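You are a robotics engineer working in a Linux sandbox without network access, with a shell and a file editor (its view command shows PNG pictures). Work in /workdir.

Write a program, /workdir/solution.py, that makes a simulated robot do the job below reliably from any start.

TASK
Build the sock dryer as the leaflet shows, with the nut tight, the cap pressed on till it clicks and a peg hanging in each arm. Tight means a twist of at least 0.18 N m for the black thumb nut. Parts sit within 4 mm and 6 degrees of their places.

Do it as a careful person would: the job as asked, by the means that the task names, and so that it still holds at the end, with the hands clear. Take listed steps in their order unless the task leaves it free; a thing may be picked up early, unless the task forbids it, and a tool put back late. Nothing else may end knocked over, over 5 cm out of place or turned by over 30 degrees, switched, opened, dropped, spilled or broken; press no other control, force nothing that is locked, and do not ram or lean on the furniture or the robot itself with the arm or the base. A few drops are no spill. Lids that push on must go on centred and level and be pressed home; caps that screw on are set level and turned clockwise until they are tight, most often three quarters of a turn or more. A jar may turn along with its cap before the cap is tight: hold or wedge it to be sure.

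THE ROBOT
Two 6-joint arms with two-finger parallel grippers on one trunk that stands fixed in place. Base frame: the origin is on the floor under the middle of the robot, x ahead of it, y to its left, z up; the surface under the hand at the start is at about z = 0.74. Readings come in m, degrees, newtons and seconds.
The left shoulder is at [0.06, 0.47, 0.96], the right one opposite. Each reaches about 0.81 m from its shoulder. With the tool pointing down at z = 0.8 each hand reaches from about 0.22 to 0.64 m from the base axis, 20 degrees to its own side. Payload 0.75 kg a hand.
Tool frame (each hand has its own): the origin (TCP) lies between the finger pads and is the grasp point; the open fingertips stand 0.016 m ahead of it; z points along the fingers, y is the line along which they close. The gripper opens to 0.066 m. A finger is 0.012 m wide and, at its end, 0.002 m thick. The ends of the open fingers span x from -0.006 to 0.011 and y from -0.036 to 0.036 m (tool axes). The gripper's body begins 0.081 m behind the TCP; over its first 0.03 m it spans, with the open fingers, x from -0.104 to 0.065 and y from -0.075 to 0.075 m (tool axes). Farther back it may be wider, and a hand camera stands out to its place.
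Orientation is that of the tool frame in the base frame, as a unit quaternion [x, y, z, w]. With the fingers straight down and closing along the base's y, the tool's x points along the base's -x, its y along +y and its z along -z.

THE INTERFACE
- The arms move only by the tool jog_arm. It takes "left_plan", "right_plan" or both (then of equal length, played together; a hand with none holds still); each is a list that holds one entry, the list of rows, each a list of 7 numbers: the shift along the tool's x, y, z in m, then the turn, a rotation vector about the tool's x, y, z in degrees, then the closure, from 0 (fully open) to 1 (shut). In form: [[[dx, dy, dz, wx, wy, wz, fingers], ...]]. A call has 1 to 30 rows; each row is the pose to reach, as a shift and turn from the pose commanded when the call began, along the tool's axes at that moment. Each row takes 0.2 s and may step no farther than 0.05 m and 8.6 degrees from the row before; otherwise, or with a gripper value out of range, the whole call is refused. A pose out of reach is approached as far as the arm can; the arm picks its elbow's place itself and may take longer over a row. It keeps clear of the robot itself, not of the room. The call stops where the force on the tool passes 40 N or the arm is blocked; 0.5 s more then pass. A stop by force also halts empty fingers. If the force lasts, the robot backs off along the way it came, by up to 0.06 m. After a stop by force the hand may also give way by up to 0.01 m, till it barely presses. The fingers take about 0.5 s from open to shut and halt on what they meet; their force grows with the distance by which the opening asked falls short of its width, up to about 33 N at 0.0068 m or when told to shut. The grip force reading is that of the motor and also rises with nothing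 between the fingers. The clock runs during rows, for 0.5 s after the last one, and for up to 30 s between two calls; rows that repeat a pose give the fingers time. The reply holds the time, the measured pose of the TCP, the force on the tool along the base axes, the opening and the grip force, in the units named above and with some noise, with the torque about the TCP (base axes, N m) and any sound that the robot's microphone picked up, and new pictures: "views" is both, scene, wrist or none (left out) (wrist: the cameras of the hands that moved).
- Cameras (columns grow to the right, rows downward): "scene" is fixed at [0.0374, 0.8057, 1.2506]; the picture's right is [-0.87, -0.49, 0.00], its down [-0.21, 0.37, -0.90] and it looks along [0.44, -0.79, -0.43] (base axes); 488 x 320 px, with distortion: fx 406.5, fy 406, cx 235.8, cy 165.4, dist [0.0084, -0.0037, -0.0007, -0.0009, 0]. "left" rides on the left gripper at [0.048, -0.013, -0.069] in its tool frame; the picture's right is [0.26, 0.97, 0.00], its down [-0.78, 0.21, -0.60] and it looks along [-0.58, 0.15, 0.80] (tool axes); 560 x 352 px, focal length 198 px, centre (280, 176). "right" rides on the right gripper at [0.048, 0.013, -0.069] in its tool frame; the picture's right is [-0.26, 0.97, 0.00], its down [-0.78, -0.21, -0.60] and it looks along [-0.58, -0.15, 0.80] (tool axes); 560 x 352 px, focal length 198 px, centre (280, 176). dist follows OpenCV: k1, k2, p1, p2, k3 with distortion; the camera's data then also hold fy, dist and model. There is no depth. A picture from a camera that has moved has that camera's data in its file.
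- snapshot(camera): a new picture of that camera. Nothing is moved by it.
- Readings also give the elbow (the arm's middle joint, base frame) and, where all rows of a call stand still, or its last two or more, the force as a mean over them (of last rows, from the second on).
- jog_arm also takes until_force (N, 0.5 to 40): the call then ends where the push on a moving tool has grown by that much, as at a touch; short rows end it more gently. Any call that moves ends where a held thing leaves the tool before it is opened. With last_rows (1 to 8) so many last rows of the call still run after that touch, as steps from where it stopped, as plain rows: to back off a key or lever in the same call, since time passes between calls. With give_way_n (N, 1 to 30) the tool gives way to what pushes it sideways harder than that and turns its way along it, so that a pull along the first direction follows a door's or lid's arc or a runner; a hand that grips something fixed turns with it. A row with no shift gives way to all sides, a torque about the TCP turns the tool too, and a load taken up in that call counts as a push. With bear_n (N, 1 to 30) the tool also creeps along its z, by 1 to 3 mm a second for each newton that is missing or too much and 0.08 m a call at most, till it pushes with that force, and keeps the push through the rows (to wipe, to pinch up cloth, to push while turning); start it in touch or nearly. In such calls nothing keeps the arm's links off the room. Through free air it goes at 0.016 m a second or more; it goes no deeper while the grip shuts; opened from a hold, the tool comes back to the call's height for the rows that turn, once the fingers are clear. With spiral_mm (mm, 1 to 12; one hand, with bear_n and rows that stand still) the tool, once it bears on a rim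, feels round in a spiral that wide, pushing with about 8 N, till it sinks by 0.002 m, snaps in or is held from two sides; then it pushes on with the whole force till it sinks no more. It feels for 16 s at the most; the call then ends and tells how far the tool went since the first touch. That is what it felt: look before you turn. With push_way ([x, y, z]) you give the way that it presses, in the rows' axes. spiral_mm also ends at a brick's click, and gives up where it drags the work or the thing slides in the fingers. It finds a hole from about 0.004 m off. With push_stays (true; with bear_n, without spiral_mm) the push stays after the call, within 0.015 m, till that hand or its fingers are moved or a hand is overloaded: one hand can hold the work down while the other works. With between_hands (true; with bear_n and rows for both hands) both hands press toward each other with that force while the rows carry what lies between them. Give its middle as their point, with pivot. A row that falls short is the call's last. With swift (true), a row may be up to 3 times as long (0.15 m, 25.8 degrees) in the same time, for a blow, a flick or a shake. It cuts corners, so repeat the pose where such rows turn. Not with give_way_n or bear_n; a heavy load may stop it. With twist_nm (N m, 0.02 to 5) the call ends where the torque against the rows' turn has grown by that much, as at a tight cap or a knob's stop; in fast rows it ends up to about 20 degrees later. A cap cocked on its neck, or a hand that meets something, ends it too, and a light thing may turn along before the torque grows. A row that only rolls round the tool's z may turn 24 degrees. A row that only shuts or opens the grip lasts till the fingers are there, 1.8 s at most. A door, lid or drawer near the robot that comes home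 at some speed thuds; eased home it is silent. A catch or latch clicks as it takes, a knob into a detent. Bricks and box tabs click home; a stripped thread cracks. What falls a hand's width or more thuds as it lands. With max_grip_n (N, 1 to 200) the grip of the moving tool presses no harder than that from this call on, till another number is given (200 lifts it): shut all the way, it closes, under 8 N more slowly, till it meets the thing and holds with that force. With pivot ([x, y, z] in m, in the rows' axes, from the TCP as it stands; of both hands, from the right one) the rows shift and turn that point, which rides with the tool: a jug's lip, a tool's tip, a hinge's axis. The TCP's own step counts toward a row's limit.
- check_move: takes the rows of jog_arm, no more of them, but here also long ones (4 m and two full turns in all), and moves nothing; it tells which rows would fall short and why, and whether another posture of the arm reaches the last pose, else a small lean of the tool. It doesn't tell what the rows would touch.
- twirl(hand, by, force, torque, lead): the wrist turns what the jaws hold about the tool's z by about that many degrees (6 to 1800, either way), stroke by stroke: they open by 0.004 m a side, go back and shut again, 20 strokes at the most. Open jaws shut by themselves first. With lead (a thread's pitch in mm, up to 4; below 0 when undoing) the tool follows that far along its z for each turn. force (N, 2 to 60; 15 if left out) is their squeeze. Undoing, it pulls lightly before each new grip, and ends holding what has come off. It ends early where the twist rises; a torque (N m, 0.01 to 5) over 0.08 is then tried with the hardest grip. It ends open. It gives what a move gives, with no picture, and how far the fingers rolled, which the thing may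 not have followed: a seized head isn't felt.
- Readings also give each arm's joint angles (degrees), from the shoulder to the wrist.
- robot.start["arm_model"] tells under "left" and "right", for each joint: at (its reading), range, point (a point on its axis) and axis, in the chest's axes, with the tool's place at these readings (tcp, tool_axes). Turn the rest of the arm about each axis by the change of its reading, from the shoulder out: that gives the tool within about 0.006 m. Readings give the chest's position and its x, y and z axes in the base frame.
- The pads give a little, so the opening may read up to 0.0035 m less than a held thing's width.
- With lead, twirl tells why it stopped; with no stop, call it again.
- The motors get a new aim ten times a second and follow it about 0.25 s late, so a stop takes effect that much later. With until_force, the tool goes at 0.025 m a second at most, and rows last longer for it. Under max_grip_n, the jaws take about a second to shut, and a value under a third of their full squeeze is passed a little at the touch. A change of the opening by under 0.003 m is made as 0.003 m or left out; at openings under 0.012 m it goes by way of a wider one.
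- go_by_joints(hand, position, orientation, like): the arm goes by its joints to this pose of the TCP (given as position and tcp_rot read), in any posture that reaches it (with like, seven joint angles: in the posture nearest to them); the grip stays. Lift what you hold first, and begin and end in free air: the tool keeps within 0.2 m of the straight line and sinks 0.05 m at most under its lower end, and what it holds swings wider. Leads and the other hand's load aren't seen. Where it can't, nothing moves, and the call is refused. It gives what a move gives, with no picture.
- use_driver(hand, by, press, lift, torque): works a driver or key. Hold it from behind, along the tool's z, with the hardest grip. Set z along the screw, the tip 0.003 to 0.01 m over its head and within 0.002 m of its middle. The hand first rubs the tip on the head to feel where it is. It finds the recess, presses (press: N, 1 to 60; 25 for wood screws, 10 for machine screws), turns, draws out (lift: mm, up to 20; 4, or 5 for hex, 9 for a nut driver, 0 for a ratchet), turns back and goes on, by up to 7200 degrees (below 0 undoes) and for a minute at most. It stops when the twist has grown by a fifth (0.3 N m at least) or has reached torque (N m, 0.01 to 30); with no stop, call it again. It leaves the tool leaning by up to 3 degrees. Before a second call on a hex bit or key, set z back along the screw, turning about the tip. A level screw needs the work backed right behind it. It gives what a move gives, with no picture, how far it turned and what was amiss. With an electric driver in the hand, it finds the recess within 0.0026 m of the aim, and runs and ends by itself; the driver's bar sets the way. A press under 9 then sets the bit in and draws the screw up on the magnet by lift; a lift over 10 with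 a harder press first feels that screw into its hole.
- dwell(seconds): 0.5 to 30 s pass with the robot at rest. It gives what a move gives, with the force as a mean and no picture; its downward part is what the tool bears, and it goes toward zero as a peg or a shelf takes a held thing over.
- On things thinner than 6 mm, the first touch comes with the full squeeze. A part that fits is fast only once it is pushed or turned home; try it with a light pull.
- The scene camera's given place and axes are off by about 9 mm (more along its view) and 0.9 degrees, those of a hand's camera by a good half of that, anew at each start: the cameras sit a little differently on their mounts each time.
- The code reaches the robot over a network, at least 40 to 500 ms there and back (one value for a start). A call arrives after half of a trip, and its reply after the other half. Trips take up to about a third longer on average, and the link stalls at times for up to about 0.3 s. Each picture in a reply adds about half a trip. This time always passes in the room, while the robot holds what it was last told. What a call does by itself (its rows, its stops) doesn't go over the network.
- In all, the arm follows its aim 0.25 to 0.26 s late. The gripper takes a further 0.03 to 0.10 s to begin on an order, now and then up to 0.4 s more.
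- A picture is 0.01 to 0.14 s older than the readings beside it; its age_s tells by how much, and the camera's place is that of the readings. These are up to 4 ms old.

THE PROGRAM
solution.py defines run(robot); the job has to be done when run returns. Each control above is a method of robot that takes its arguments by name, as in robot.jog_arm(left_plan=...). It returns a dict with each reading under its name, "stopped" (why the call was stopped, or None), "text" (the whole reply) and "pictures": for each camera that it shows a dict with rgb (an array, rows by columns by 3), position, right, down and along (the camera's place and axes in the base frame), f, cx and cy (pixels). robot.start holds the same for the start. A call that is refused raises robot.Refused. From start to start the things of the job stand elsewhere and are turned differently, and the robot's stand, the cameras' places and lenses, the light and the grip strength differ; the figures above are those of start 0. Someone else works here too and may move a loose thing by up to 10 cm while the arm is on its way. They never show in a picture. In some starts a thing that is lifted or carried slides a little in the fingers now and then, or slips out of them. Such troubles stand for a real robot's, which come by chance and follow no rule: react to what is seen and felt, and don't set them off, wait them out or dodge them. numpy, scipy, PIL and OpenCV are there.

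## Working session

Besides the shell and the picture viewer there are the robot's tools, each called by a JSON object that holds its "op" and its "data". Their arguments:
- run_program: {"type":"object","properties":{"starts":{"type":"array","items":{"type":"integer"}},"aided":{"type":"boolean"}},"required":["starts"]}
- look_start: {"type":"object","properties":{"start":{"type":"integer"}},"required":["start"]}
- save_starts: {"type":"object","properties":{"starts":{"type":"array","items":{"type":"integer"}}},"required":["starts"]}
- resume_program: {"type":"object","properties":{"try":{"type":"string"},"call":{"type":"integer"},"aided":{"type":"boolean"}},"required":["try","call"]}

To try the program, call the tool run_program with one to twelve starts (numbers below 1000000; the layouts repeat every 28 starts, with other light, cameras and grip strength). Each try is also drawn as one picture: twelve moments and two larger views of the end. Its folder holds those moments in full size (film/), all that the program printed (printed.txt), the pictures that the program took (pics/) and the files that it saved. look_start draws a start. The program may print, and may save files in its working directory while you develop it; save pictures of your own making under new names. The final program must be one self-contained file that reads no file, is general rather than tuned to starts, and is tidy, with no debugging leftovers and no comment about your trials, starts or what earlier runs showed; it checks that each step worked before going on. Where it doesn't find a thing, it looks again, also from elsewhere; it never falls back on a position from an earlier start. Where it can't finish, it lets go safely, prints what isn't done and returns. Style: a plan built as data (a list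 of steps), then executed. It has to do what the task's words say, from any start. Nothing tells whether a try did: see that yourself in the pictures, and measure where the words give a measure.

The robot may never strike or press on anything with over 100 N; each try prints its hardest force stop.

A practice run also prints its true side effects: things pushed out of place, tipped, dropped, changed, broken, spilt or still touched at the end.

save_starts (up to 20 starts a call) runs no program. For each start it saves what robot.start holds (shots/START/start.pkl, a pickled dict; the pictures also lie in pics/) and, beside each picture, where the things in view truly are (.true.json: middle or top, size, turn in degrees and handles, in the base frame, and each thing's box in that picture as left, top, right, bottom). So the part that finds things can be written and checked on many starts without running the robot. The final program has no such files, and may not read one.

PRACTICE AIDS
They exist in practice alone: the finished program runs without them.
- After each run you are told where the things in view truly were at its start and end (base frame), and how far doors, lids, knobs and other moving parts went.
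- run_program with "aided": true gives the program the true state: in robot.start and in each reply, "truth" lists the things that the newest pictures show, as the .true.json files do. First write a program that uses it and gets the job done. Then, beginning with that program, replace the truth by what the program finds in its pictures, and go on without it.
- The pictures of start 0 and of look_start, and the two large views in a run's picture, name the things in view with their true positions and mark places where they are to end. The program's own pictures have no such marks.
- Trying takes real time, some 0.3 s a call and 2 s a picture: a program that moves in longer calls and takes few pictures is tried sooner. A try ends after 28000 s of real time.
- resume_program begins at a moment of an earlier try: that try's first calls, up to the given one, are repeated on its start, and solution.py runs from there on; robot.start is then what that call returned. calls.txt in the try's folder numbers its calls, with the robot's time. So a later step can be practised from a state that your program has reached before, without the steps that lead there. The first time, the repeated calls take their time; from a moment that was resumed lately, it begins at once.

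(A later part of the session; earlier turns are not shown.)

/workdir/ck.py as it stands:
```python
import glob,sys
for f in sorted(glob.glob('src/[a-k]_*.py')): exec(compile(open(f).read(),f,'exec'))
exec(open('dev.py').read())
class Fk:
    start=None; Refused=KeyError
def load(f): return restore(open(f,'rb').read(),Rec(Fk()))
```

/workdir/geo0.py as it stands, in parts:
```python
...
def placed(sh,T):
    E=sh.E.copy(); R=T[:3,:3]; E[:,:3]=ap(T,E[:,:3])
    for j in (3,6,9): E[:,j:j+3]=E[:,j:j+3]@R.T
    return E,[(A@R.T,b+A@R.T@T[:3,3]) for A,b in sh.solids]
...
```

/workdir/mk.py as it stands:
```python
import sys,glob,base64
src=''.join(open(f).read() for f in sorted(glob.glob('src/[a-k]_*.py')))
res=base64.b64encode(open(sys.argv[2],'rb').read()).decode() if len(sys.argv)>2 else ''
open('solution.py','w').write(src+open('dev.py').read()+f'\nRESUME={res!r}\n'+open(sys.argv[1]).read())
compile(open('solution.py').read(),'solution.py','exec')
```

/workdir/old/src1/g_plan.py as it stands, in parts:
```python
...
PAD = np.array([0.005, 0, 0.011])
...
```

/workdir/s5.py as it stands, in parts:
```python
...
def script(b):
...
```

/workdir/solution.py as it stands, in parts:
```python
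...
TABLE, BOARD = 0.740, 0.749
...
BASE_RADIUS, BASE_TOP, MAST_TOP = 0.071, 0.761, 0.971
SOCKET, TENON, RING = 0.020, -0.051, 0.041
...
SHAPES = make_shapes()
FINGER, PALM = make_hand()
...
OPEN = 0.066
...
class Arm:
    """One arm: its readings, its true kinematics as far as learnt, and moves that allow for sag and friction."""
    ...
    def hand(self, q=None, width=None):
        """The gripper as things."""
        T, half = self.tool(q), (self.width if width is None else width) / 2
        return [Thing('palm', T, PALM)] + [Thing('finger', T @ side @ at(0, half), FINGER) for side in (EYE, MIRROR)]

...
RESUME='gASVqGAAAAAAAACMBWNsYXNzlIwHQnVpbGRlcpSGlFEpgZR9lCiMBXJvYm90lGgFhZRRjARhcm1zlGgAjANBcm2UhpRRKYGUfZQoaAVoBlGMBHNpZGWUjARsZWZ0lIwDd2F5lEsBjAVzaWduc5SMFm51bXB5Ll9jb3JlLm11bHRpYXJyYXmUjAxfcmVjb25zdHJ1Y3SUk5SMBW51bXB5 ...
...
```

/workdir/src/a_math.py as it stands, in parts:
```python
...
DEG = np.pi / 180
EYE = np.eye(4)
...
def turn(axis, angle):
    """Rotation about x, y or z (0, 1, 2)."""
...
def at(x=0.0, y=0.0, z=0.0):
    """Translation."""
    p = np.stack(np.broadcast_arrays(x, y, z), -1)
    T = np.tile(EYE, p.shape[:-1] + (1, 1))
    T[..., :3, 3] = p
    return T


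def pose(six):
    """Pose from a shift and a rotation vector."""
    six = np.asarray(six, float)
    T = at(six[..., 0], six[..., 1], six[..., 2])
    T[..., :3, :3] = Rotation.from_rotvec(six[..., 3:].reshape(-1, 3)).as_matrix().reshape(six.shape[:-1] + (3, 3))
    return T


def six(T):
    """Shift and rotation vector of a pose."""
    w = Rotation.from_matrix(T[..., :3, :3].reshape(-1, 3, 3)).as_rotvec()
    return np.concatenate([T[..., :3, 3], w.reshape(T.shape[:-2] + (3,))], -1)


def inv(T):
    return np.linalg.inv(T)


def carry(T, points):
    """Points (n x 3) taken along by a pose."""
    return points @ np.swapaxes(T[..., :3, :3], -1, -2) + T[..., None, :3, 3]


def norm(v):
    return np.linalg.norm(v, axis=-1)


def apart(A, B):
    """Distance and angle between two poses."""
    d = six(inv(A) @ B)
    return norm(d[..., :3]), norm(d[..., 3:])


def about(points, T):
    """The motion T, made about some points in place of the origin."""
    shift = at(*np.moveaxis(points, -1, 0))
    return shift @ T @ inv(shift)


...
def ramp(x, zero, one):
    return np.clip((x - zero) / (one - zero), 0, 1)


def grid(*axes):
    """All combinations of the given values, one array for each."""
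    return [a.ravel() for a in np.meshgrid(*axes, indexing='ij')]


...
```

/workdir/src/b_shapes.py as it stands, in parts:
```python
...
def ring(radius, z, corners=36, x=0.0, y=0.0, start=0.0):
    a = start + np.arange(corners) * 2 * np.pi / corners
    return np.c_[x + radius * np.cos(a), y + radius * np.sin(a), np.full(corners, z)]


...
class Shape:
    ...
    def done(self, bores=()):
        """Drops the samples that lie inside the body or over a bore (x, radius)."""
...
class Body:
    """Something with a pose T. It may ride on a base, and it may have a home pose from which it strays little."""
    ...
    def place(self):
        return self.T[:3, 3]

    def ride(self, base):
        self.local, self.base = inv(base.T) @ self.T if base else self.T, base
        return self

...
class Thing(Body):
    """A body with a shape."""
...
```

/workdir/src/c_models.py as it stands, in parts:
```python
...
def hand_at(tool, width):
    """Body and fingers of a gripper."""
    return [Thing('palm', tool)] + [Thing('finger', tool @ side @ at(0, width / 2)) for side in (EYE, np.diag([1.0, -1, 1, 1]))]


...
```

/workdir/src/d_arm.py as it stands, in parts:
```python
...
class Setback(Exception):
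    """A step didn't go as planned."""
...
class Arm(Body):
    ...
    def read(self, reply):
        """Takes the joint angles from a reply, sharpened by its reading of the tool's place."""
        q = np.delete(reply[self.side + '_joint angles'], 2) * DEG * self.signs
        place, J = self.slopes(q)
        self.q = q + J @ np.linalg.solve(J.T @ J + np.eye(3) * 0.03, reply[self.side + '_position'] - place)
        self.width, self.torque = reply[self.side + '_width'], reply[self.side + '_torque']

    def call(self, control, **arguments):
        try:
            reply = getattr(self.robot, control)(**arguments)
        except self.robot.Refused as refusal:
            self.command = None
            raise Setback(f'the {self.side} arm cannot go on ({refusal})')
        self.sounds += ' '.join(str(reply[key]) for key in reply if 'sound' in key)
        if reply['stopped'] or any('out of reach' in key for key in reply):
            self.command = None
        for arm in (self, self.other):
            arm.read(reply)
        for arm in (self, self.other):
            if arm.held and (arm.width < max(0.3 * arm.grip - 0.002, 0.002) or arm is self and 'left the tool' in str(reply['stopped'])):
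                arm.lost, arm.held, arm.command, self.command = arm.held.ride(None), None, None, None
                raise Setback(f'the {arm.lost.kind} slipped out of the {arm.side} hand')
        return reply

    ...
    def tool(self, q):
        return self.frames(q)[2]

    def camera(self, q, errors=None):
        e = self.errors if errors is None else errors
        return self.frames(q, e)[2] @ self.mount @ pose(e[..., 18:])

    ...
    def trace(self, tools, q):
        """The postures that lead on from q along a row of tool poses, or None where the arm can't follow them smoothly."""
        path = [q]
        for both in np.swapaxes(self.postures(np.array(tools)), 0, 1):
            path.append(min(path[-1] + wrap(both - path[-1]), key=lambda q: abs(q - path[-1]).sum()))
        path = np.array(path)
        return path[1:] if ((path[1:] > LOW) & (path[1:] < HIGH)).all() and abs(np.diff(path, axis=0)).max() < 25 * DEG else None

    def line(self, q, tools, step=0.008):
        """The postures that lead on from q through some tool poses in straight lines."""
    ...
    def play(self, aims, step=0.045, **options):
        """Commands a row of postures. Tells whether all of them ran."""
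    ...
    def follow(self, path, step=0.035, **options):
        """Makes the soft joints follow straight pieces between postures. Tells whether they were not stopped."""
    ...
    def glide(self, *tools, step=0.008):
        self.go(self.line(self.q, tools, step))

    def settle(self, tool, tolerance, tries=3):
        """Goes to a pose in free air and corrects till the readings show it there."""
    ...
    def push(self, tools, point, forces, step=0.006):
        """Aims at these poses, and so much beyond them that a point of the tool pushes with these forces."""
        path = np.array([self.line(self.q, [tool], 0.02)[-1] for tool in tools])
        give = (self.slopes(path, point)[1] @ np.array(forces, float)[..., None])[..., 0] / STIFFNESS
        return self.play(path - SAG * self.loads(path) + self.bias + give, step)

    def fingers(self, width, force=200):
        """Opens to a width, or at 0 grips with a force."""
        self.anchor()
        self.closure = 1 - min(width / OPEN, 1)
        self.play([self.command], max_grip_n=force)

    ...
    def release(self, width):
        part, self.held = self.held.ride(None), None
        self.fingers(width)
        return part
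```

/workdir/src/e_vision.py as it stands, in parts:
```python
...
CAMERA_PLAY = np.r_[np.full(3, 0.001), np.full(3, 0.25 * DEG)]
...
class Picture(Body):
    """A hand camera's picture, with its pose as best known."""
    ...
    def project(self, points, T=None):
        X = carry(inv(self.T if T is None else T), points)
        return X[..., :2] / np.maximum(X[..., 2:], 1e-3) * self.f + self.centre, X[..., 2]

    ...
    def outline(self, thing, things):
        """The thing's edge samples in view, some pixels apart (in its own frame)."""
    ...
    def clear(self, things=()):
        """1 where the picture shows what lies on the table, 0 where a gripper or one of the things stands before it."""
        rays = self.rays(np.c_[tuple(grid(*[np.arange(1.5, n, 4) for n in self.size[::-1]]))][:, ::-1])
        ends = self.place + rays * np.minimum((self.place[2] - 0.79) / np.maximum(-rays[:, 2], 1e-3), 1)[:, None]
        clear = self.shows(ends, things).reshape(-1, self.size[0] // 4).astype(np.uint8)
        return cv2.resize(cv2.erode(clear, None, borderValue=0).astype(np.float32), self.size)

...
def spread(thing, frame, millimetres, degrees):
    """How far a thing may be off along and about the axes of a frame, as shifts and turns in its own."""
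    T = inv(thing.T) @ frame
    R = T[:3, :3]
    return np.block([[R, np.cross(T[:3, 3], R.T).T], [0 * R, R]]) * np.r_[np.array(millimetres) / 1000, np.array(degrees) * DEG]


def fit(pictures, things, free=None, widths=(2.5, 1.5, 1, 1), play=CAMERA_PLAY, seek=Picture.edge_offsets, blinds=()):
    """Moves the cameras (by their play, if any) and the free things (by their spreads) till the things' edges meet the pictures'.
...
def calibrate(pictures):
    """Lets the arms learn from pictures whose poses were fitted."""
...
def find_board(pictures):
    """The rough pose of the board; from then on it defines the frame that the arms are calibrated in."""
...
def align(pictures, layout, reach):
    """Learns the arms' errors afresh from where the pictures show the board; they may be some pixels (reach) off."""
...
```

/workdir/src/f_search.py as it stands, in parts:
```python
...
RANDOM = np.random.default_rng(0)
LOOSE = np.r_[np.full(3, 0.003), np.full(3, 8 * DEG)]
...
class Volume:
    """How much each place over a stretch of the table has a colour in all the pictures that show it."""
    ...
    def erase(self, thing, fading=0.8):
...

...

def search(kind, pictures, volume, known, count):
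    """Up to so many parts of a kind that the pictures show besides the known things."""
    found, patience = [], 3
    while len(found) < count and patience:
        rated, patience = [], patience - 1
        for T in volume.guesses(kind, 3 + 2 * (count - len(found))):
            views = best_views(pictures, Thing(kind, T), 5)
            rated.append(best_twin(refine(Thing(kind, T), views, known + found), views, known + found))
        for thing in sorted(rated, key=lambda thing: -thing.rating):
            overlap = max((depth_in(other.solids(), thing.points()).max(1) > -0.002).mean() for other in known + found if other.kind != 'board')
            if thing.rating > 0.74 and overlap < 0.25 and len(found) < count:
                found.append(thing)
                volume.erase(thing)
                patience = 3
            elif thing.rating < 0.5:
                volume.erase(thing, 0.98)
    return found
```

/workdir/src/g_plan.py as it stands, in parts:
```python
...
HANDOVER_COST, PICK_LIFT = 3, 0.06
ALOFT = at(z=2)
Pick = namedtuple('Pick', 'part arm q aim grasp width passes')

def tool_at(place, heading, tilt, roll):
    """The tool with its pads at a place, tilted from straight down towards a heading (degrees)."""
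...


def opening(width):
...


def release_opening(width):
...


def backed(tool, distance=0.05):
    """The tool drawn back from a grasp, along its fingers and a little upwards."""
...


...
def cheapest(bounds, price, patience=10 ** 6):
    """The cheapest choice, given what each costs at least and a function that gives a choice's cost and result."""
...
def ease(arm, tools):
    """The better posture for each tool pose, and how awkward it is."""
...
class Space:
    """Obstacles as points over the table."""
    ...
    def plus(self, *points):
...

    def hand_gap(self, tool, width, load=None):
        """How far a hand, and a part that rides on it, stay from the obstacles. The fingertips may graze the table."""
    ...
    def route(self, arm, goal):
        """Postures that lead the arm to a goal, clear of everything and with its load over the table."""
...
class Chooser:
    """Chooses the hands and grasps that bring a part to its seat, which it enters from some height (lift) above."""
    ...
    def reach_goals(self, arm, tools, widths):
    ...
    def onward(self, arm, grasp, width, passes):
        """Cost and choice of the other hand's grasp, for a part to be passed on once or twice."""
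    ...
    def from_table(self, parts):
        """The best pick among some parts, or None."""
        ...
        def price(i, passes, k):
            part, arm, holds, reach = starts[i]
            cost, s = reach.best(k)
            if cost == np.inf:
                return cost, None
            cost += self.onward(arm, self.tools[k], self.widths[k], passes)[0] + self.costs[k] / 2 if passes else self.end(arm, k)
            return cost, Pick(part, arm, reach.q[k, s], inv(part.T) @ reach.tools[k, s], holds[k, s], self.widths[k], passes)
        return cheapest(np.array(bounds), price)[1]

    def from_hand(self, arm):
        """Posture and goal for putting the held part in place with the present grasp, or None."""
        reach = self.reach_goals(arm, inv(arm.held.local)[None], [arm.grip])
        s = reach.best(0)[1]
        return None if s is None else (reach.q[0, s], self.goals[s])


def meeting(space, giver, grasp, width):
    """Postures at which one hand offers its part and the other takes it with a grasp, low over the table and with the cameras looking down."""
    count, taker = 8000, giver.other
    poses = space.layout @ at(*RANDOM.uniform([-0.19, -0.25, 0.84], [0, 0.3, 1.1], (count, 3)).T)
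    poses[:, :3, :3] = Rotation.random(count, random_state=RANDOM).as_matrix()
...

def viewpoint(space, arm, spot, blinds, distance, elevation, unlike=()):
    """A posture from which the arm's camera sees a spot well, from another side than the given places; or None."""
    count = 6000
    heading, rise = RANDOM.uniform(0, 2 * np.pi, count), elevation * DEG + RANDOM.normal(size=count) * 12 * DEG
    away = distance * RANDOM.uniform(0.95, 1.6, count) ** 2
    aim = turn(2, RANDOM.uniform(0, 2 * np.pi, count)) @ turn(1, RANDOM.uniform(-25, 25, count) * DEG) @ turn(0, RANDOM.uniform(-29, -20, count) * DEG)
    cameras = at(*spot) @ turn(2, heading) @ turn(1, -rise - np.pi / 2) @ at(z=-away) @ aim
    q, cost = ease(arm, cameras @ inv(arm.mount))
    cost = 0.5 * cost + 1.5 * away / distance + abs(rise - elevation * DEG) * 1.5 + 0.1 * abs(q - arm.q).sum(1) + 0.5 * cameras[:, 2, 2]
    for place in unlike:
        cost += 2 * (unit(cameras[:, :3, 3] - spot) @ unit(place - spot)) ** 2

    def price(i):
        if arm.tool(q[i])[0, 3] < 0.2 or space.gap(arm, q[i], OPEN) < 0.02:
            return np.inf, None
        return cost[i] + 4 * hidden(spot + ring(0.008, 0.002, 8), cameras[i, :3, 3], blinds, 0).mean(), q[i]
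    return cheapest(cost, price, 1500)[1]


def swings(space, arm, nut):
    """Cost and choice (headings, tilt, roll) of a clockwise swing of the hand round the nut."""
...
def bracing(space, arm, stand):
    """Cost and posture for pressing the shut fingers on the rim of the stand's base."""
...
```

```bash
cd /workdir && python3 - <<'E'
def sub(f,a,b):
    s=open(f).read(); assert s.count(a)==1,(f,a,s.count(a)); open(f,'w').write(s.replace(a,b))
f='src/g_plan.py'
sub(f,'''    def from_hand(self, arm):
        """Posture and goal for putting the held part in place with the present grasp, or None."""
        reach = self.reach_goals(arm, inv(arm.held.local)[None], [arm.grip])
        s = reach.best(0)[1]
        return None if s is None else (reach.q[0, s], self.goals[s])
''','''    def from_hand(self, arm):
        """What to do with a held part: no passes with posture and goal, or some with the next grasp and width; or None."""
        def price(passes):
            if passes:
                cost, choice = self.onward(arm, inv(arm.held.local), arm.grip, passes)
                return cost, (passes, choice)
            reach = self.reach_goals(arm, inv(arm.held.local)[None], [arm.grip])
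            cost, s = reach.best(0)
            return cost, (0, (reach.q[0, s], self.goals[s]))
        return cheapest(np.arange(3) * (HANDOVER_COST + 1.0), price)[1]
''')
sub(f,'''def viewpoint(''','''def spare_place(space, arm):
    """A posture at which the hand holds its part just over a free bit of the board, upright if it can; or None."""
    count = 8000
    x, y, heading, tilt, roll = RANDOM.uniform([-0.15, -0.38, 0, 0, 0], [0.08, 0.38, 360, 55, 360], (count, 5)).T
    tools = tool_at(space.layout @ at(x, y), heading, tilt, roll)
    load = carry(arm.held.local, arm.held.shape.corners)
    tips = FINGER.corners + [0, opening(arm.grip) / 2, 0]
    lowest = [(tools[:, 2, :3] @ points.T).min(1) for points in (load, tips, tips * [1, -1, 1], PALM.corners)]
    tools[:, 2, 3] = BOARD + 0.005 - np.min(lowest, 0)
    q, costs = ease(arm, tools)
    costs += 100 * (lowest[0] - np.min(lowest, 0)) - 3 * (tools @ arm.held.local)[:, 2, 2]

    def price(i):
        room = norm(space.points[:, :2] - (tools[i] @ arm.held.local)[:2, 3]).min() - norm(arm.held.shape.corners).max()
        if room < 0.02:
            return np.inf, None
        return costs[i] + ramp(room, 0.06, 0.02) + space.stroke(arm, q[i], [at(z=0.05) @ tools[i]], opening(arm.grip)), q[i]
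    return cheapest(costs, price)[1]


def viewpoint(''')
sub(f,"Pick = namedtuple('Pick', 'part arm q aim grasp width passes')","Pick = namedtuple('Pick', 'part arm q aim grasp width')")
sub(f,"holds[k, s], self.widths[k], passes)","holds[k, s], self.widths[k])")
f='src/f_search.py'
sub(f,'''def search(kind''','''def pin(part, pictures, blinds, play, starts):
    """Fits a part to the pictures from one starting pose after another till it fits well, and keeps the best fit."""
    fits = []
    for start in starts:
        part.local = part.home = start
        for widths in ((4, 3, 2), (1.5, 1.5, 1)):
            share, edges = fit(pictures, [part], {part: play}, widths, None, blinds=blinds)[part]
        fits.append((share * edges / (edges + 10), part.local, start))
        if fits[-1][0] > 0.8:
            break
    part.rating, part.local, part.home = max(fits, key=lambda fit: fit[0])


def search(kind''')
E
cat > src/h_work.py <<'E'


# ---------------------------------------------------------------- the workplace

COUNTS = dict(dish=1, hub=1, disc=1, arm=6, sleeve=2, nut=1, cap=1, peg=6)
HOME = (0.30, 0.35, 1.06, 0, 0, 0)
# Poses to look from, for the left hand: place, heading, tilt and roll. The right hand mirrors them.
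OVERVIEWS = [(0.33, 0.27, 1.06, 0, 0, 0), (0.40, 0.16, 1.06, -40, 10, 0), (0.42, 0.36, 1.06, -80, 25, 0),
             (0.50, 0.25, 1.06, -20, 20, -150), (0.42, 0.2, 1.06, 60, 10, 0)]
# Places on and round the board to look at from near by.
PATCHES = [(-0.13, 0.22), (-0.13, 0.42), (0.02, 0.45), (0.03, 0.3), (0.15, 0.35), (0.15, 0.2), (0.02, 0.17), (-0.05, 0.33),
           (-0.12, -0.12), (-0.13, -0.35), (0.0, -0.38), (0.13, -0.38), (0.13, -0.2), (0.0, -0.18)]
OUTSKIRTS = [(-0.15, 0.05), (0.13, 0.05), (0.22, 0.25), (0.2, 0.48), (0.0, 0.55), (-0.17, 0.52),
             (-0.17, -0.5), (0.0, -0.52), (0.15, -0.48), (0.12, -0.06), (-0.15, -0.05)]
STAND_PLAY = np.array([0.0015, 0.0015, 1e-4, 1e-3, 1e-3, 1.5 * DEG])
# How loosely parts sit: the point where they bear, millimetres and degrees.
SLACK = dict(hub=(EYE, (0.3, 0.3, 0.7), (0.5, 0.5, 2)), arm=(at(TENON, 0, -0.003), (0.4, 0.4, 0.7), (3, 2, 2)), peg=(at(z=0.018), (1, 1, 1), (3, 3, 20)))


def keep_outs():
    """Walls before the leaflet and before the things at the table's end, in the board's frame."""
    y, z = grid(np.arange(-0.6, -0.03, 0.012), np.arange(0, 0.26, 0.012))
    x, h = grid(np.arange(-0.22, 0.5, 0.012), np.arange(0, 0.16, 0.012))
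    return np.r_[np.c_[0.16 + 0.25 * z + 0.2 * np.maximum(y + 0.15, 0), y, TABLE + z], np.c_[x, 0.62 + 0.2 * h, TABLE + h]]


def resting_play(part):
    return spread(part, at(*part.place), (3, 3, 0.7), (1.2, 1.2, 5))


def gripped_play(arm):
    return spread(arm.held, arm.T @ at(*PAD), (2.5, 0.8, 2.5), (1.5, 5, 1.5))


def seated_play(part):
    bearing, millimetres, degrees = SLACK.get(part.kind, (EYE, (0.3, 0.3, 0.8), (0.7, 0.7, 1)))
    return spread(part, part.T @ bearing, millimetres, degrees)


class Workplace:
    """What is known of the table, and the means to look at it and to get about."""

    def __init__(self, robot):
        self.robot = robot
        self.arms = left, right = Arm(robot, 'left'), Arm(robot, 'right')
        left.other, right.other = right, left
        self.layout = self.board = self.stand = self.vanished = None
        self.loose, self.placed = [], {}

    def things(self):
        return [self.board, self.stand, *self.placed.values(), *self.loose]

    def missing(self, kind):
        return COUNTS[kind] - sum(thing.kind == kind for thing in self.things() + [arm.held for arm in self.arms if arm.held])

    def space(self, arm=None):
        """The obstacles; for an arm that moves now, the other arm is one too."""
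        points = [thing.points() for thing in self.things()] + [carry(self.layout, keep_outs())]
        return Space(self.layout, points + ([arm.other.points(arm.other.q)] if arm else []))

    def travel(self, arm, q):
        if q is None:
            raise Setback(f'the {arm.side} arm has no place to go')
        way = self.space(arm).route(arm, q) if self.stand else [q]
        arm.drift, arm.way_out = EYE, None
        arm.go(way)

    def travel_near(self, arm, q, tool):
        """Goes to a tool pose from which a straight way leads to a posture."""
        self.travel(arm, arm.line(q, [tool])[-1])

    def posture(self, arm, x, y, z, heading, tilt, roll):
        q, cost = ease(arm, tool_at(at(x, y * arm.way, z), heading * arm.way, tilt, roll * arm.way))
        return q if cost < np.inf else None

    def park(self, arm):
        home = self.posture(arm, *HOME)
        if abs(arm.q - home).max() > 8 * DEG:
            self.travel(arm, home)

    def open_up(self, arm):
        """Opens an empty hand as wide as there is room for, to clear its camera's view."""
        if not arm.held and arm.width < OPEN - 0.003 and self.space(arm).hand_gap(arm.T, OPEN) > 0.004:
            arm.fingers(OPEN)

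    def snap(self, *arms):
        arms[0].call('dwell', seconds=0.5)
        return [Picture(arm, self.robot.snapshot(camera=arm.side)['pictures'][arm.side]) for arm in arms]

    def view(self, arm, spot, distance, elevation, unlike=(), obstacles=()):
        """Moves a hand to where its camera sees a spot. Tells whether there is such a place."""
        blinds = self.things() + hand_at(arm.other.T, arm.other.width) + [arm.other.held] * bool(arm.other.held)
        q = viewpoint(self.space(arm).plus(*obstacles), arm, spot, blinds, distance, elevation, unlike)
        if q is not None:
            self.travel(arm, q)
            self.open_up(arm)
        return q is not None

    def tour(self, spots):
        """Pictures of places on the board, each from another side than the one before."""
        pictures = []
        for spot in carry(self.layout, np.array([(x, y, 0.77) for x, y in spots])):
            arm = self.arms[int(spot[1] < self.layout[1, 3])]
            self.park(arm.other)
            if self.view(arm, spot, 0.19, 70, [picture.place for picture in pictures[-1:]]):
                pictures += self.snap(arm)
        return pictures

    def sight(self, pictures, part=None, play=None, starts=None):
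        """Fits new pictures to the known things and the dryer to the pictures; then a part, from some starting poses."""
        holding = [picture for picture in pictures if picture.arm.held]
        for picture in holding:
            picture.arm.held.ride(picture)
        self.stand.home = self.stand.local
        marks = [thing for thing in self.things() if thing is not part]
        free = {self.stand: STAND_PLAY} | {thing: seated_play(thing) for thing in self.placed.values() if thing is not part}
        fit(pictures, marks, free, (4, 3, 2, 1.5), 2 * CAMERA_PLAY, blinds=[part] * bool(part))
        if part:
            strays = RANDOM.normal(size=(12, 6)) @ play.T * np.linspace(0, 3, 12)[:, None]
            pin(part, pictures, marks, play, part.local @ pose(strays) if starts is None else starts)
            marks, free[part] = [*marks, part], play
        for thing, (share, edges) in fit(pictures, marks, free, (1.5, 1, 1)).items():
            thing.rating = share * edges / (edges + 10)
        calibrate(pictures)
        for picture in pictures:
            if abs(picture.arm.q - picture.q).max() < 0.5 * DEG:
                picture.arm.drift = picture.T @ inv(picture.arm.camera(picture.q)) @ picture.arm.drift
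        for picture in holding:
            picture.arm.held.ride(picture.arm)

    def survey(self):
        """Finds the board, calibrates both arms on it and finds the parts."""
        pictures, self.stand = [], None
        for arm in self.arms:
            arm.go([arm.q - [0, 2 * max(0.01, 1.06 - arm.place[2]), 0, 0, 0, 0]])
        for arm in self.arms:
            self.park(arm.other)
            for view in OVERVIEWS:
                if (q := self.posture(arm, *view)) is not None:
                    self.travel(arm, q)
                    pictures += self.snap(arm)
        self.layout = find_board(pictures)
        align(pictures, self.layout, 40)
        self.board, self.stand = Thing('board', self.layout), Thing('mast', self.layout)
        self.loose = [Thing('peg', self.layout @ at(0.0755, -0.175 - 0.047 * k, 0.789) @ turn(2, np.pi / 2)) for k in range(6)]
        pictures += self.tour(PATCHES)
        align(pictures, self.layout, 7)
        for _ in range(2):
            self.gather(pictures, COUNTS)
            fit(pictures, self.things(), {thing: LOOSE for thing in self.loose}, (1.5, 1, 1), 2 * CAMERA_PLAY)
            for picture in pictures:
                picture.arm.sightings.clear()
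                fit([picture], self.things(), widths=(1, 1), play=3 * CAMERA_PLAY)
            calibrate(pictures)

    def gather(self, pictures, kinds):
        """Searches the pictures for the parts that are missing."""
        for picture in pictures:
            picture.view = picture.clear(self.things())
        volume = cache(lambda colour: Volume(pictures, colour, self.layout, np.array([-0.25, -0.55, TABLE - 0.002]), np.array([0.32, 0.6, 0.81])))
        for kind in filter(self.missing, kinds):
            for thing in self.things()[1:]:
                volume(SHAPES[kind].colour).erase(thing)
            self.loose += search(kind, pictures, volume(SHAPES[kind].colour), self.things(), self.missing(kind))

    def look_for(self, kind):
        """Looks for missing parts: round the place where one vanished, then, if none is at hand, all over."""
        tours, pictures = [PATCHES, OUTSKIRTS], []
        if self.vanished:
            tours.insert(0, carry(inv(self.layout), self.vanished.place + ring(0.05, 0, 4))[:, :2])
        for spots in tours:
            if spots is tours[0] and self.vanished or not any(part.kind == kind for part in self.loose):
                new = self.tour(spots)
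                for picture in new:
                    self.sight([picture])
                pictures += new
                self.gather(pictures, [kind])
        self.vanished = None
E
cat > src/i_build.py <<'E'


# ---------------------------------------------------------------- handling parts

HOVER = 0.015
TIGHT = 0.25


def nose(kind):
    """The point of a part that enters first."""
    return np.array([TENON * (kind == 'arm'), 0, SHAPES[kind].corners[:, 2].min()])


def offset(part, goal):
    """Where a part's nose is from that of a goal pose, and by how much the part leans."""
    return (part.T - goal.T)[:3] @ [*nose(part.kind), 1], np.arccos(min(abs(part.T[:3, 2] @ goal.T[:3, 2]), 1))


def tool_over(arm, goal, height):
    """The tool pose that holds the part at a height over its goal."""
    return at(z=height) @ goal.T @ inv(arm.held.local)


class Builder(Workplace):
    """Picks parts up, passes them on and puts them in their seats."""

    def lose(self, part, reason):
        self.loose = [thing for thing in self.loose if thing is not part]
        self.placed = {name: thing for name, thing in self.placed.items() if thing is not part}
        self.vanished = part.ride(None)
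        raise Setback(f'the {part.kind} {reason}')

    def close_in(self, arm, part, aim, grasp, width):
        """Moves in on a part and grips it. Tells whether it is held."""
        arm.way_out = arm.T
        arm.fingers(opening(width))
        arm.settle(backed(aim, 0.025), 0.002, 2)
        arm.settle(aim, 0.0012, 3)
        return arm.take(part, aim, grasp, width)

    def pick(self, part, arm, q, aim, grasp, width):
        self.park(arm.other)
        self.travel_near(arm, q, backed(arm.tool(q)))
        self.open_up(arm)
        self.sight(self.snap(arm), part, resting_play(part))
        if part.rating < 0.55:
            self.lose(part, 'is not where it was')
        if not self.close_in(arm, part, part.T @ aim, grasp, width):
            self.lose(part, 'is not between the fingers')
        self.loose.remove(part)
        arm.way_out = at(z=PICK_LIFT) @ arm.T
        arm.glide(arm.way_out)

    def inspect(self, holder):
        """Measures with both cameras how the part sits in the hand. Tells whether it was seen well."""
        self.sight(self.snap(holder, holder.other), holder.held, gripped_play(holder))
        return holder.held.rating > 0.6

    def hand_over(self, giver, grasp, width):
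        taker, part = giver.other, giver.held
        offer, take = meeting(self.space(), giver, grasp, width) or (None, None)
        self.park(taker)
        self.travel(giver, offer)
        self.travel_near(taker, take, taker.tool(take) @ at(z=-0.05))
        self.open_up(taker)
        expected = part.local
        if not self.inspect(giver):
            self.set_down(giver)
        if not near(expected, part.local, 0.006, 10):
            return
        if not self.close_in(taker, part, part.T @ grasp, grasp, width):
            raise Setback(f'the {taker.side} hand missed the {part.kind}')
        giver.held, taker.way_out, giver.way_out = None, None, giver.T @ at(z=-0.05)
        giver.fingers(opening(giver.grip))
        giver.glide(giver.way_out)
        self.open_up(giver)
        self.inspect(taker)

    def set_down(self, arm):
        """Lays the held part on the board, to be found and picked up afresh."""
        self.park(arm.other)
        q = spare_place(self.space(arm), arm)
        self.travel(arm, None if q is None else arm.line(q, [at(z=0.05) @ arm.tool(q)])[-1])
        arm.way_out = arm.T
        arm.follow(arm.line(arm.q, [arm.tool(q)]))
        self.lose(arm.release(opening(arm.grip)), 'needs a new grip')

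    def fetch(self, step, seat):
        """Gets a part into a hand that can put it in its seat. Gives that arm, its posture there and the part's pose."""
        for _ in range(8):
            chooser = Chooser(self.space(), self.arms, step.kind, seat.T, step.depth + HOVER)
            arm = next((arm for arm in self.arms if arm.held), None)
            if not arm:
                pick = chooser.from_table([part for part in self.loose if part.kind == step.kind])
                if not pick:
                    raise Setback(f'no {step.kind} can be taken')
                self.pick(*pick)
            elif not (move := chooser.from_hand(arm)):
                self.set_down(arm)
            elif move[0]:
                self.hand_over(arm, *move[1])
            else:
                return arm, *move[1]
        raise Setback(f'the {step.kind} does not come to hand')

    def line_up(self, arm, q, goal, depth, afresh):
        """Holds the part just over the mouth of its seat, with the other hand watching."""
        mouth, watcher, expected = (at(z=depth + 0.004) @ goal.T @ [*nose(arm.held.kind), 1])[:3], arm.other, arm.held.local
        sweep = [arm.points(p, OPEN) for p in arm.line(q, [backed(arm.tool(q)), arm.tool(q), at(z=depth) @ arm.tool(q)], 0.04)]
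        cameras, misses = [(arm.T @ arm.mount)[:3, 3]], 0
        for _ in range(6):
            if afresh:
                self.view(watcher, mouth, 0.11, 25, cameras, sweep)
                cameras.append((watcher.T @ watcher.mount)[:3, 3])
            afresh = not self.inspect(arm)
            misses += afresh
            if misses == 3:
                arm.glide(arm.way_out)
                self.set_down(arm)
            if not afresh:
                if not near(expected, arm.held.local, 0.006, 8):
                    raise Setback(f'the {arm.held.kind} has shifted in the hand')
                shift, lean = offset(arm.held, goal)
                arm.settle(tool_over(arm, goal, depth + 0.004), 0.0006, 4)
                if norm((shift - [0, 0, depth + 0.004]) * [1, 1, 0.5]) < 0.002 and lean < 3 * DEG:
                    break

    def rub(self, arm, goal, radius):
        """Slides the part's nose round a small circle under a light push."""
        angles, point = np.arange(11) * 40 * DEG, carry(arm.held.local, nose(arm.held.kind)[None])[0]
        middle = tool_over(arm, goal, offset(arm.held, goal)[0][2])
        twist = about((middle @ [*point, 1])[:3], turn(2, 30 * radius * np.sin(2 * angles)))
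        forces = np.c_[-np.sin(angles), np.cos(angles), np.full(11, -2.5)]
        arm.push(at(radius * np.cos(angles), radius * np.sin(angles)) @ twist @ middle, point, forces)

    def lower(self, arm, goal, depth, stop):
        """Lowers the part to a height over its goal; where it catches, feels round for the way in. Tells whether it got there."""
        part, stalls, height = arm.held, 0, depth + 0.001
        while height > stop + (0.003 if stalls else 0.001) and stalls < 5:
            before = offset(part, goal)[0][2]
            if stalls:
                self.rub(arm, goal, 0.0007 * stalls)
            else:
                guided = goal.place[2] + height + nose(part.kind)[2] < HEXAGON_TOP - 0.008 and depth - height > 0.008
                arm.glide(tool_over(arm, goal, max(height - (0.015 if guided and height > 0.015 else 0.004), stop - 0.002)), step=0.004)
            shift, _ = offset(part, goal)
            height = shift[2]
            if stalls and height < before - 0.001:
                part.local = inv(arm.T) @ at(*-shift[:2]) @ part.T
            stalls = 0 if height < before - 0.001 else stalls + 1
        self.relax(arm)
        return stalls < 5

    def relax(self, arm):
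        arm.push([arm.T], PAD, [np.zeros(3)])

    def press(self, arm):
        """Pushes the held part down, harder and harder, till it clicks."""
        tool, point, arm.sounds = arm.T, carry(arm.held.local, nose(arm.held.kind)[None])[0], ''
        for force in (8, 13, 18, 23, 28, 33):
            if not arm.push([tool] * 3, point, [(0, 0, -force)] * 3) or 'click' in arm.sounds:
                break
        self.relax(arm)
        if 'click' not in arm.sounds:
            raise Setback(f'the {arm.held.kind} does not click')

    def accept(self, step, part, goal):
        """Counts a part as placed if it was seen in its seat."""
        shift, lean = offset(part, goal)
        if part.rating > 0.5 and norm(shift) < 0.0035 and lean < 10 * DEG:
            part.ride(goal.base)
            part.home = goal.local
            if step.kind != 'peg':
                part.local = part.home = step.seat
            self.placed[step.name] = part
        return step.name in self.placed

    def look_at_seat(self, step, seat):
        """Looks for a part that has left the hand in its seat, or caught above it."""
        pictures = []
        for arm in self.arms:
            self.park(arm.other)
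            if self.view(arm, seat.place + [0, 0, step.depth / 2], 0.14 + step.depth / 3, 40):
                pictures += self.snap(arm)
        heights, yaws = grid(np.arange(0, step.depth + 0.004, 0.005), [0, 45, 90, 135] if step.kind == 'peg' else [0])
        part = Thing(step.kind, seat.local, seat.base)
        self.sight(pictures, part, 2 * seated_play(part), at(z=heights) @ seat.local @ turn(2, yaws * DEG))
        if not self.accept(step, part, seat) and part.rating > 0.7:
            self.loose.append(part.ride(None))

    def install(self, step):
        """Puts a part in its seat."""
        seat = Body(step.seat, self.placed.get(step.base, self.stand))
        if self.vanished and norm((self.vanished.place - seat.place)[:2]) < 0.04:
            self.look_at_seat(step, seat)
        if self.missing(step.kind):
            self.look_for(step.kind)
        self.vanished = None
        if step.name in self.placed:
            return
        arm, q, goal = self.fetch(step, seat)
        stop = goal[2, 3] - seat.place[2]
        goal = Body(at(z=-stop) @ goal).ride(seat.base)
        self.park(arm.other)
        self.travel_near(arm, q, tool_over(arm, goal, step.depth + HOVER))
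        arm.way_out = arm.T
        for attempt in range(4):
            self.line_up(arm, q, goal, step.depth, afresh=attempt % 2 == 0)
            if self.lower(arm, goal, step.depth, stop + step.snap):
                if not self.inspect(arm) or offset(arm.held, goal)[0][2] < stop + step.snap + 0.004:
                    break
            arm.glide(at(z=step.depth + 0.005 - offset(arm.held, goal)[0][2]) @ arm.T)
        else:
            raise Setback(f'the {step.kind} does not go in')
        if step.snap:
            self.press(arm)
        arm.way_out = backed(arm.T)
        part = arm.release(release_opening(arm.grip))
        arm.glide(arm.way_out)
        self.open_up(arm)
        part.base, part.local = goal.base, goal.local
        self.sight(self.snap(arm, arm.other), part, 2 * seated_play(part))
        if not self.accept(step, part, goal):
            self.lose(part, 'is not seen in its seat')

    def brace(self, arm, q):
        """Holds the stand down with the shut fingers."""
        self.travel_near(arm, q, backed(arm.tool(q)))
        self.open_up(arm)
        on_stand = inv(self.stand.T) @ arm.tool(q)
        self.sight(self.snap(arm))
        arm.way_out = arm.T
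        arm.fingers(0.001)
        arm.settle(self.stand.T @ on_stand, 0.0015)
        for sink in (0.004, 0.008):
            arm.glide(at(z=-sink) @ self.stand.T @ on_stand)
        arm.push([arm.T] * 3, PAD + [0, 0, 0.005], [(0, 0, -16)] * 3)

    def tighten(self, step):
        """Turns the nut down in swings of the hand, while the other hand holds the stand, till it resists twice running."""
        nut, space, choices = self.placed[step.base], self.space(), []
        for arm in self.arms:
            cost, swing = swings(space, arm, nut.place)
            if swing:
                other_cost, q = bracing(space.plus(*[arm.points(q, OPEN) for q in swing[0][::2]]), arm.other, self.stand.T)
                choices.append((cost + other_cost, arm, swing, q))
        cost, arm, (path, headings, tilt, roll), q = min(choices, key=lambda choice: choice[0])
        self.park(arm)
        self.brace(arm.other, q)
        self.travel_near(arm, path[0], backed(arm.tool(path[0])))
        arm.way_out, stops = arm.T, 0
        self.open_up(arm)
        for stroke in range(int(10 * 360 / np.ptp(headings))):
            if stroke % 3 == 0:
                self.sight(self.snap(arm), nut, spread(nut, at(*nut.place), (0.3, 0.3, 1.5), (0.5, 0.5, 1)))
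                arm.fingers(0.044)
            tools = tool_at(at(*nut.place) @ at(z=0.0025), np.linspace(headings[0], headings[-1], 23), tilt, roll)
            path = arm.trace(tools, path[0])
            arm.go(path[:np.argmin(norm(path - arm.q)) + 1][::-1])
            arm.fingers(0.025)
            turned = arm.follow(path, twist_nm=TIGHT)
            print('   stroke', stroke, turned, arm.width, arm.torque, np.round(nut.place, 4), np.argmin(norm(path - arm.q)))
            stops = 0 if turned else stops + 1
            self.relax(arm)
            arm.fingers(0.044)
            if stops == 2:
                break
        arm.way_out = backed(arm.T)
        self.recover()
        if stops < 2:
            raise Setback('the nut does not get tight')

    def recover(self):
        """Gets both hands out of any tight place, the empty ones first."""
        for arm in sorted(self.arms, key=lambda arm: bool(arm.held)):
            self.vanished, arm.lost = arm.lost or self.vanished, None
            way_out, arm.way_out = arm.way_out, None
            if not arm.held and arm.closure == 1:
                arm.fingers(arm.width + 0.012)
            if arm.held:
                arm.held.base = arm
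            if way_out is not None:
                arm.glide(way_out)
                self.open_up(arm)
E
cat > src/j_plan.py <<'E'


# ---------------------------------------------------------------- the job

# A seat is a pose on the part that an earlier step (base) has placed, or on the stand. The part slides into it by a depth,
# and the last bit (snap) only under a firm push.
Step = namedtuple('Step', 'name action kind base seat depth snap', defaults=(None, None, None, 0, 0))
ARM_ANGLES = (30, 330, 90, 270, 150, 210)


def on_mast(name, kind, height, yaw=0, snap=0):
    return Step(name, Builder.install, kind, None, at(z=height) @ turn(2, yaw * DEG), MAST_TOP - height - nose(kind)[2], snap)


PLAN = [
    Step('find the parts', lambda builder, step: builder.survey()),
    on_mast('dish', 'dish', 0.790),
    on_mast('lower sleeve', 'sleeve', 0.832),
    on_mast('upper sleeve', 'sleeve', 0.874),
    on_mast('hub', 'hub', 0.9067, yaw=30),
    *[Step(f'arm {k + 1}', Builder.install, 'arm', 'hub', turn(2, (angle - 30) * DEG) @ at(SOCKET - TENON, 0, 0.0086), 0.0176)
      for k, angle in enumerate(ARM_ANGLES)],
    on_mast('disc', 'disc', 0.9362),
    on_mast('nut', 'nut', 0.957),
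    Step('tighten the nut', Builder.tighten, 'nut', 'nut'),
    on_mast('cap', 'cap', 0.968, snap=0.005),
    *[Step(f'peg {k + 1}', Builder.install, 'peg', f'arm {k + 1}', at(RING, 0, -0.002), 0.048) for k in range(6)],
]


def attempt(builder, step, tries=8):
    """Carries out a step, beginning again after each setback. Tells whether it was done."""
    for _ in range(tries):
        try:
            builder.recover()
            step.action(builder, step)
            return True
        except Setback as setback:
            print(f'{step.name}: {setback}')
    return False


def clear_hands(builder, step):
    for arm in builder.arms:
        if arm.held:
            builder.set_down(arm)
    for arm in builder.arms:
        builder.park(arm)


def run(robot):
    builder = Builder(robot)
    for index, step in enumerate(PLAN):
        if not attempt(builder, step):
            print('Not done:', ', '.join(step.name for step in PLAN[index:]))
            break
    else:
        print('The sock dryer is built.')
    if not attempt(builder, Step('clear the hands', clear_hands)):
        print('Not done: clear the hands')
E
python3 - <<'E'
def sub(f,a,b):
    s=open(f).read(); assert s.count(a)==1,(f,a,s.count(a)); open(f,'w').write(s.replace(a,b))
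sub('/workdir/src/a_math.py','def about(points, T):','''def near(A, B, distance, degrees):
    shift, angle = apart(A, B)
    return shift < distance and angle < degrees * DEG


def about(points, T):''')
E
cat > dev.py <<'E'


import pickle, time, traceback, os, io, base64
np.set_printoptions(precision=3, suppress=True, linewidth=200)
LOG = None
def say(*a):
    print(*a, file=LOG, flush=True) if LOG else print(*a)
class Rec:
    def __init__(s, robot, n0=0): s.r, s.start, s.Refused, s.log, s.n, s.t = robot, robot.start, robot.Refused, [], n0, 0
    def __getattr__(s, name):
        if name.startswith('__'): raise AttributeError(name)
        def f(**kw):
            r = getattr(s.r, name)(**kw); s.n += 1; s.t = r.get('time_s', s.t)
            s.log.append((s.n, name, kw, {k: ({c: {**p, 'rgb': cv2.imencode('.png', p['rgb'])[1]} for c, p in v.items()} if k == 'pictures' else v) for k, v in r.items()}))
            if r.get('stopped'): say('   STOP', s.n, name, r['stopped'])
            for k in r:
                if 'sound' in k or 'reach' in k: say('   NOTE', s.n, k, r[k])
            return r
        return f
def fmt(T): return np.round(six(T) / [.001, .001, .001, DEG, DEG, DEG], 1)
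def overlay(p, things, free, sc=2):
    im = cv2.resize(np.clip(p.tones[..., ::-1], 0, 255).astype(np.uint8), None, fx=sc, fy=sc, interpolation=cv2.INTER_CUBIC)
    for t in things:
        for u in p.project(carry(t.T, p.outline(t, things)[:, :3]))[0]:
            cv2.circle(im, tuple(np.round((u + .5) * sc - .5).astype(int)), 1, (0, 0, 255) if t is free else (0, 255, 0), -1)
    return im
def wrap_method(cls, name):
    def deco(f):
        old = getattr(cls, name); setattr(cls, name, lambda self, *a, **k: f(old, self, *a, **k))
    return deco
@wrap_method(Workplace, 'sight')
def _(old, self, pictures, part=None, *a, **k):
    T, S, t = part and part.T, self.stand.T, time.time()
    old(self, pictures, part, *a, **k)
    say('   sight', self.robot.n, f'{part.kind} {part.rating:.2f} {fmt(inv(T) @ part.T)}' if part else '', f'stand {self.stand.rating:.2f}', fmt(inv(self.layout) @ self.stand.T)[[0, 1, 5]],
        *[f'{p.arm.side[0]} {1000 * apart(p.T, p.home)[0]:.1f}' for p in pictures], f'{time.time() - t:.1f}s')
    things = list(dict.fromkeys([*self.things(), *[part] * bool(part)]))
    cv2.imwrite(f'o{self.robot.n:04d}.jpg', np.hstack([overlay(p, things, part) for p in pictures[:2]]), [cv2.IMWRITE_JPEG_QUALITY, 75])
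@wrap_method(Workplace, 'gather')
def _(old, self, pictures, kinds):
    n = len(self.loose); old(self, pictures, kinds)
    say('   gather', self.robot.n, len(pictures), *[f'{t.kind}:{t.rating:.2f}' + (f'@{np.round(t.place, 3)} up {t.T[2, 2]:.1f}' if len(kinds) == 1 else '') for t in self.loose[n:]], 'missing', [k for k in COUNTS if self.missing(k)])
@wrap_method(Chooser, 'from_table')
def _(old, self, parts):
    t = time.time(); c = old(self, parts)
    if c: say(f'   pick {time.time() - t:.1f}s', c.arm.side, 'w', c.width, 'part', np.round(c.part.place, 3), 'pad', np.round(carry(c.aim, PAD[None])[0], 3), 'z', np.round(c.arm.tool(c.q)[:3, 2], 2), 'q', np.round(c.q / DEG))
    return c
@wrap_method(Chooser, 'from_hand')
def _(old, self, arm):
    t = time.time(); c = old(self, arm)
    say(f'   from_hand {time.time() - t:.1f}s', arm.side, c and (c[0], (np.round(c[1][0] / DEG), np.round(c[1][1][2, 3], 3)) if not c[0] else (np.round(carry(c[1][0], PAD[None])[0], 3), c[1][1])))
    return c
@wrap_method(Arm, 'take')
def _(old, self, part, aim, grasp, width):
    m = fmt(inv(self.T) @ aim); r = old(self, part, aim, grasp, width); say('   take', self.robot.n, self.side, r, width, self.width, m); return r
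@wrap_method(Builder, 'rub')
def _(old, self, arm, goal, radius):
    a = offset(arm.held, goal)[0]; old(self, arm, goal, radius); say('   rub', self.robot.n, round(radius * 1000, 1), np.round(1000 * a, 1), np.round(1000 * offset(arm.held, goal)[0], 1))
@wrap_method(Builder, 'lower')
def _(old, self, arm, goal, *a):
    s = offset(arm.held, goal)[0]; r = old(self, arm, goal, *a); say('   lower', self.robot.n, r, np.round(1000 * s, 1), np.round(1000 * offset(arm.held, goal)[0], 1)); return r
@wrap_method(Builder, 'accept')
def _(old, self, step, part, goal):
    s, l = offset(part, goal); r = old(self, step, part, goal); say('   accept', r, np.round(1000 * s, 1), round(l / DEG, 1), round(part.rating, 2)); return r
class Pk(pickle.Pickler):
    def persistent_id(s, o):
        if isinstance(o, Rec): return ('robot',)
        if isinstance(o, Shape): return ('shape', next(k for k, v in SHAPES.items() if v is o))
        if isinstance(o, type) and globals().get(o.__name__) is o and o.__name__ in ('Builder', 'Arm', 'Thing', 'Body'): return ('class', o.__name__)
def checkpoint(b, name):
    with open(f'ck_{name}.pkl', 'wb') as f: Pk(f).dump((b, b.robot.n))
    say('CK', name, 'call', b.robot.n, 't', round(b.robot.t), time.strftime('%H:%M:%S'))
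def restore(data, rec):
    u = pickle.Unpickler(io.BytesIO(data)); u.persistent_load = lambda i: rec if i[0] == 'robot' else SHAPES[i[1]] if i[0] == 'shape' else globals()[i[1]]
    b, rec.n = u.load()
    return b
_print = print
def steps(b, first=0, last=99):
    for i, step in list(enumerate(PLAN))[first:last]:
        ok = attempt(b, step)
        checkpoint(b, f'{i:02d}')
        if not ok: print('FAILED', i, step.name); break
    else: print('DONE', round(b.robot.t))
    attempt(b, Step('clear', clear_hands))
def run(robot):
    global LOG, print
    LOG = open('trace.txt', 'w')
    def print(*a, **k):
        _print(*a, **k)
        if 'file' not in k: _print('>>', rec.n, *a, file=LOG, flush=True)
    rec = Rec(robot)
    try:
        b = restore(base64.b64decode(RESUME), rec) if RESUME else Builder(rec)
        if RESUME: [a.read(robot.start) for a in b.arms]
        script(b)
    except Exception:
        print(traceback.format_exc(-4)[-1200:])
    pickle.dump((rec.log, robot.start), open('log.pkl', 'wb'))
E
cat > conv.py <<'E'
# old checkpoint -> new one
import sys
exec(open('ck.py').read())
class O: pass
u = pickle.Unpickler(open(sys.argv[1],'rb')); u.persistent_load = lambda i: None if i[0]!='class' else O
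o,n=u.load()
Fk.start=o.arms[0].reply; rec=Rec(Fk(),n); b=Builder(rec)
b.layout=o.layout; b.board,b.stand=Thing('board',o.layout),Thing('mast',o.layout); b.loose=[Thing(t.kind,t.T) for t in o.loose]
for a,p in zip(b.arms,o.arms):
    for k in 'errors sightings command closure slack bias q width'.split(): setattr(a,k,getattr(p,k))
    if p.held: a.held=Thing(p.held.kind,p.in_hand,a); a.grip=p.grip
for t,s in zip(o.placed,[s for s in PLAN[1:] if s.kind!='arm']):
    th=Thing(t.kind,t.T).ride(b.stand); th.local=th.home=s.seat if t.kind!='disc' else th.local; b.placed[s.name]=th; print(s.name,t.kind,th.place)
checkpoint(b,sys.argv[2])
E
export OMP_NUM_THREADS=1 OPENBLAS_NUM_THREADS=1; python3 conv.py runs/019_start0/ck_nut.pkl n019; python3 conv.py runs/014_start0/ck_hub3.pkl h014; grep -n -i 'sound' -r runs/*/printed.txt | head -5
```

```text
dish dish [ 0.48 -0.08  0.79]
lower sleeve sleeve [ 0.48  -0.08   0.832]
upper sleeve sleeve [ 0.48  -0.08   0.874]
hub hub [ 0.48  -0.08   0.907]
disc disc [ 0.48  -0.079  0.932]
CK n019 call 327 t 0 19:56:31
dish dish [ 0.48 -0.08  0.79]
lower sleeve sleeve [ 0.48  -0.08   0.832]
upper sleeve sleeve [ 0.48  -0.08   0.874]
hub hub [ 0.48  -0.08   0.907]
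CK h014 call 243 t 0 19:56:32
```

```bash
cd /workdir && sed -i "s/self.sounds += ' '.join(str(reply\[key\]) for key in reply if 'sound' in key)/self.sounds += reply['text']/" src/d_arm.py && cat > s6.py <<'E'
def script(b):
    arm = b.arms[1]; i = [s.name for s in PLAN].index('nut'); step = PLAN[i]
    goal = Body(step.seat, b.stand)
    arm.way_out = backed(arm.T)
    part = arm.release(release_opening(arm.grip)); arm.glide(arm.way_out); b.open_up(arm)
    part.base, part.local = goal.base, goal.local
    b.sight(b.snap(arm, arm.other), part, 2 * seated_play(part)); b.accept(step, part, goal)
    for k in (i + 1, i + 2):
        b.recover(); PLAN[k].action(b, PLAN[k]); checkpoint(b, f'{k:02d}')
    attempt(b, Step('clear', clear_hands))
E
python3 mk.py s6.py ck_n019.pkl
```

```text
(no output)
```

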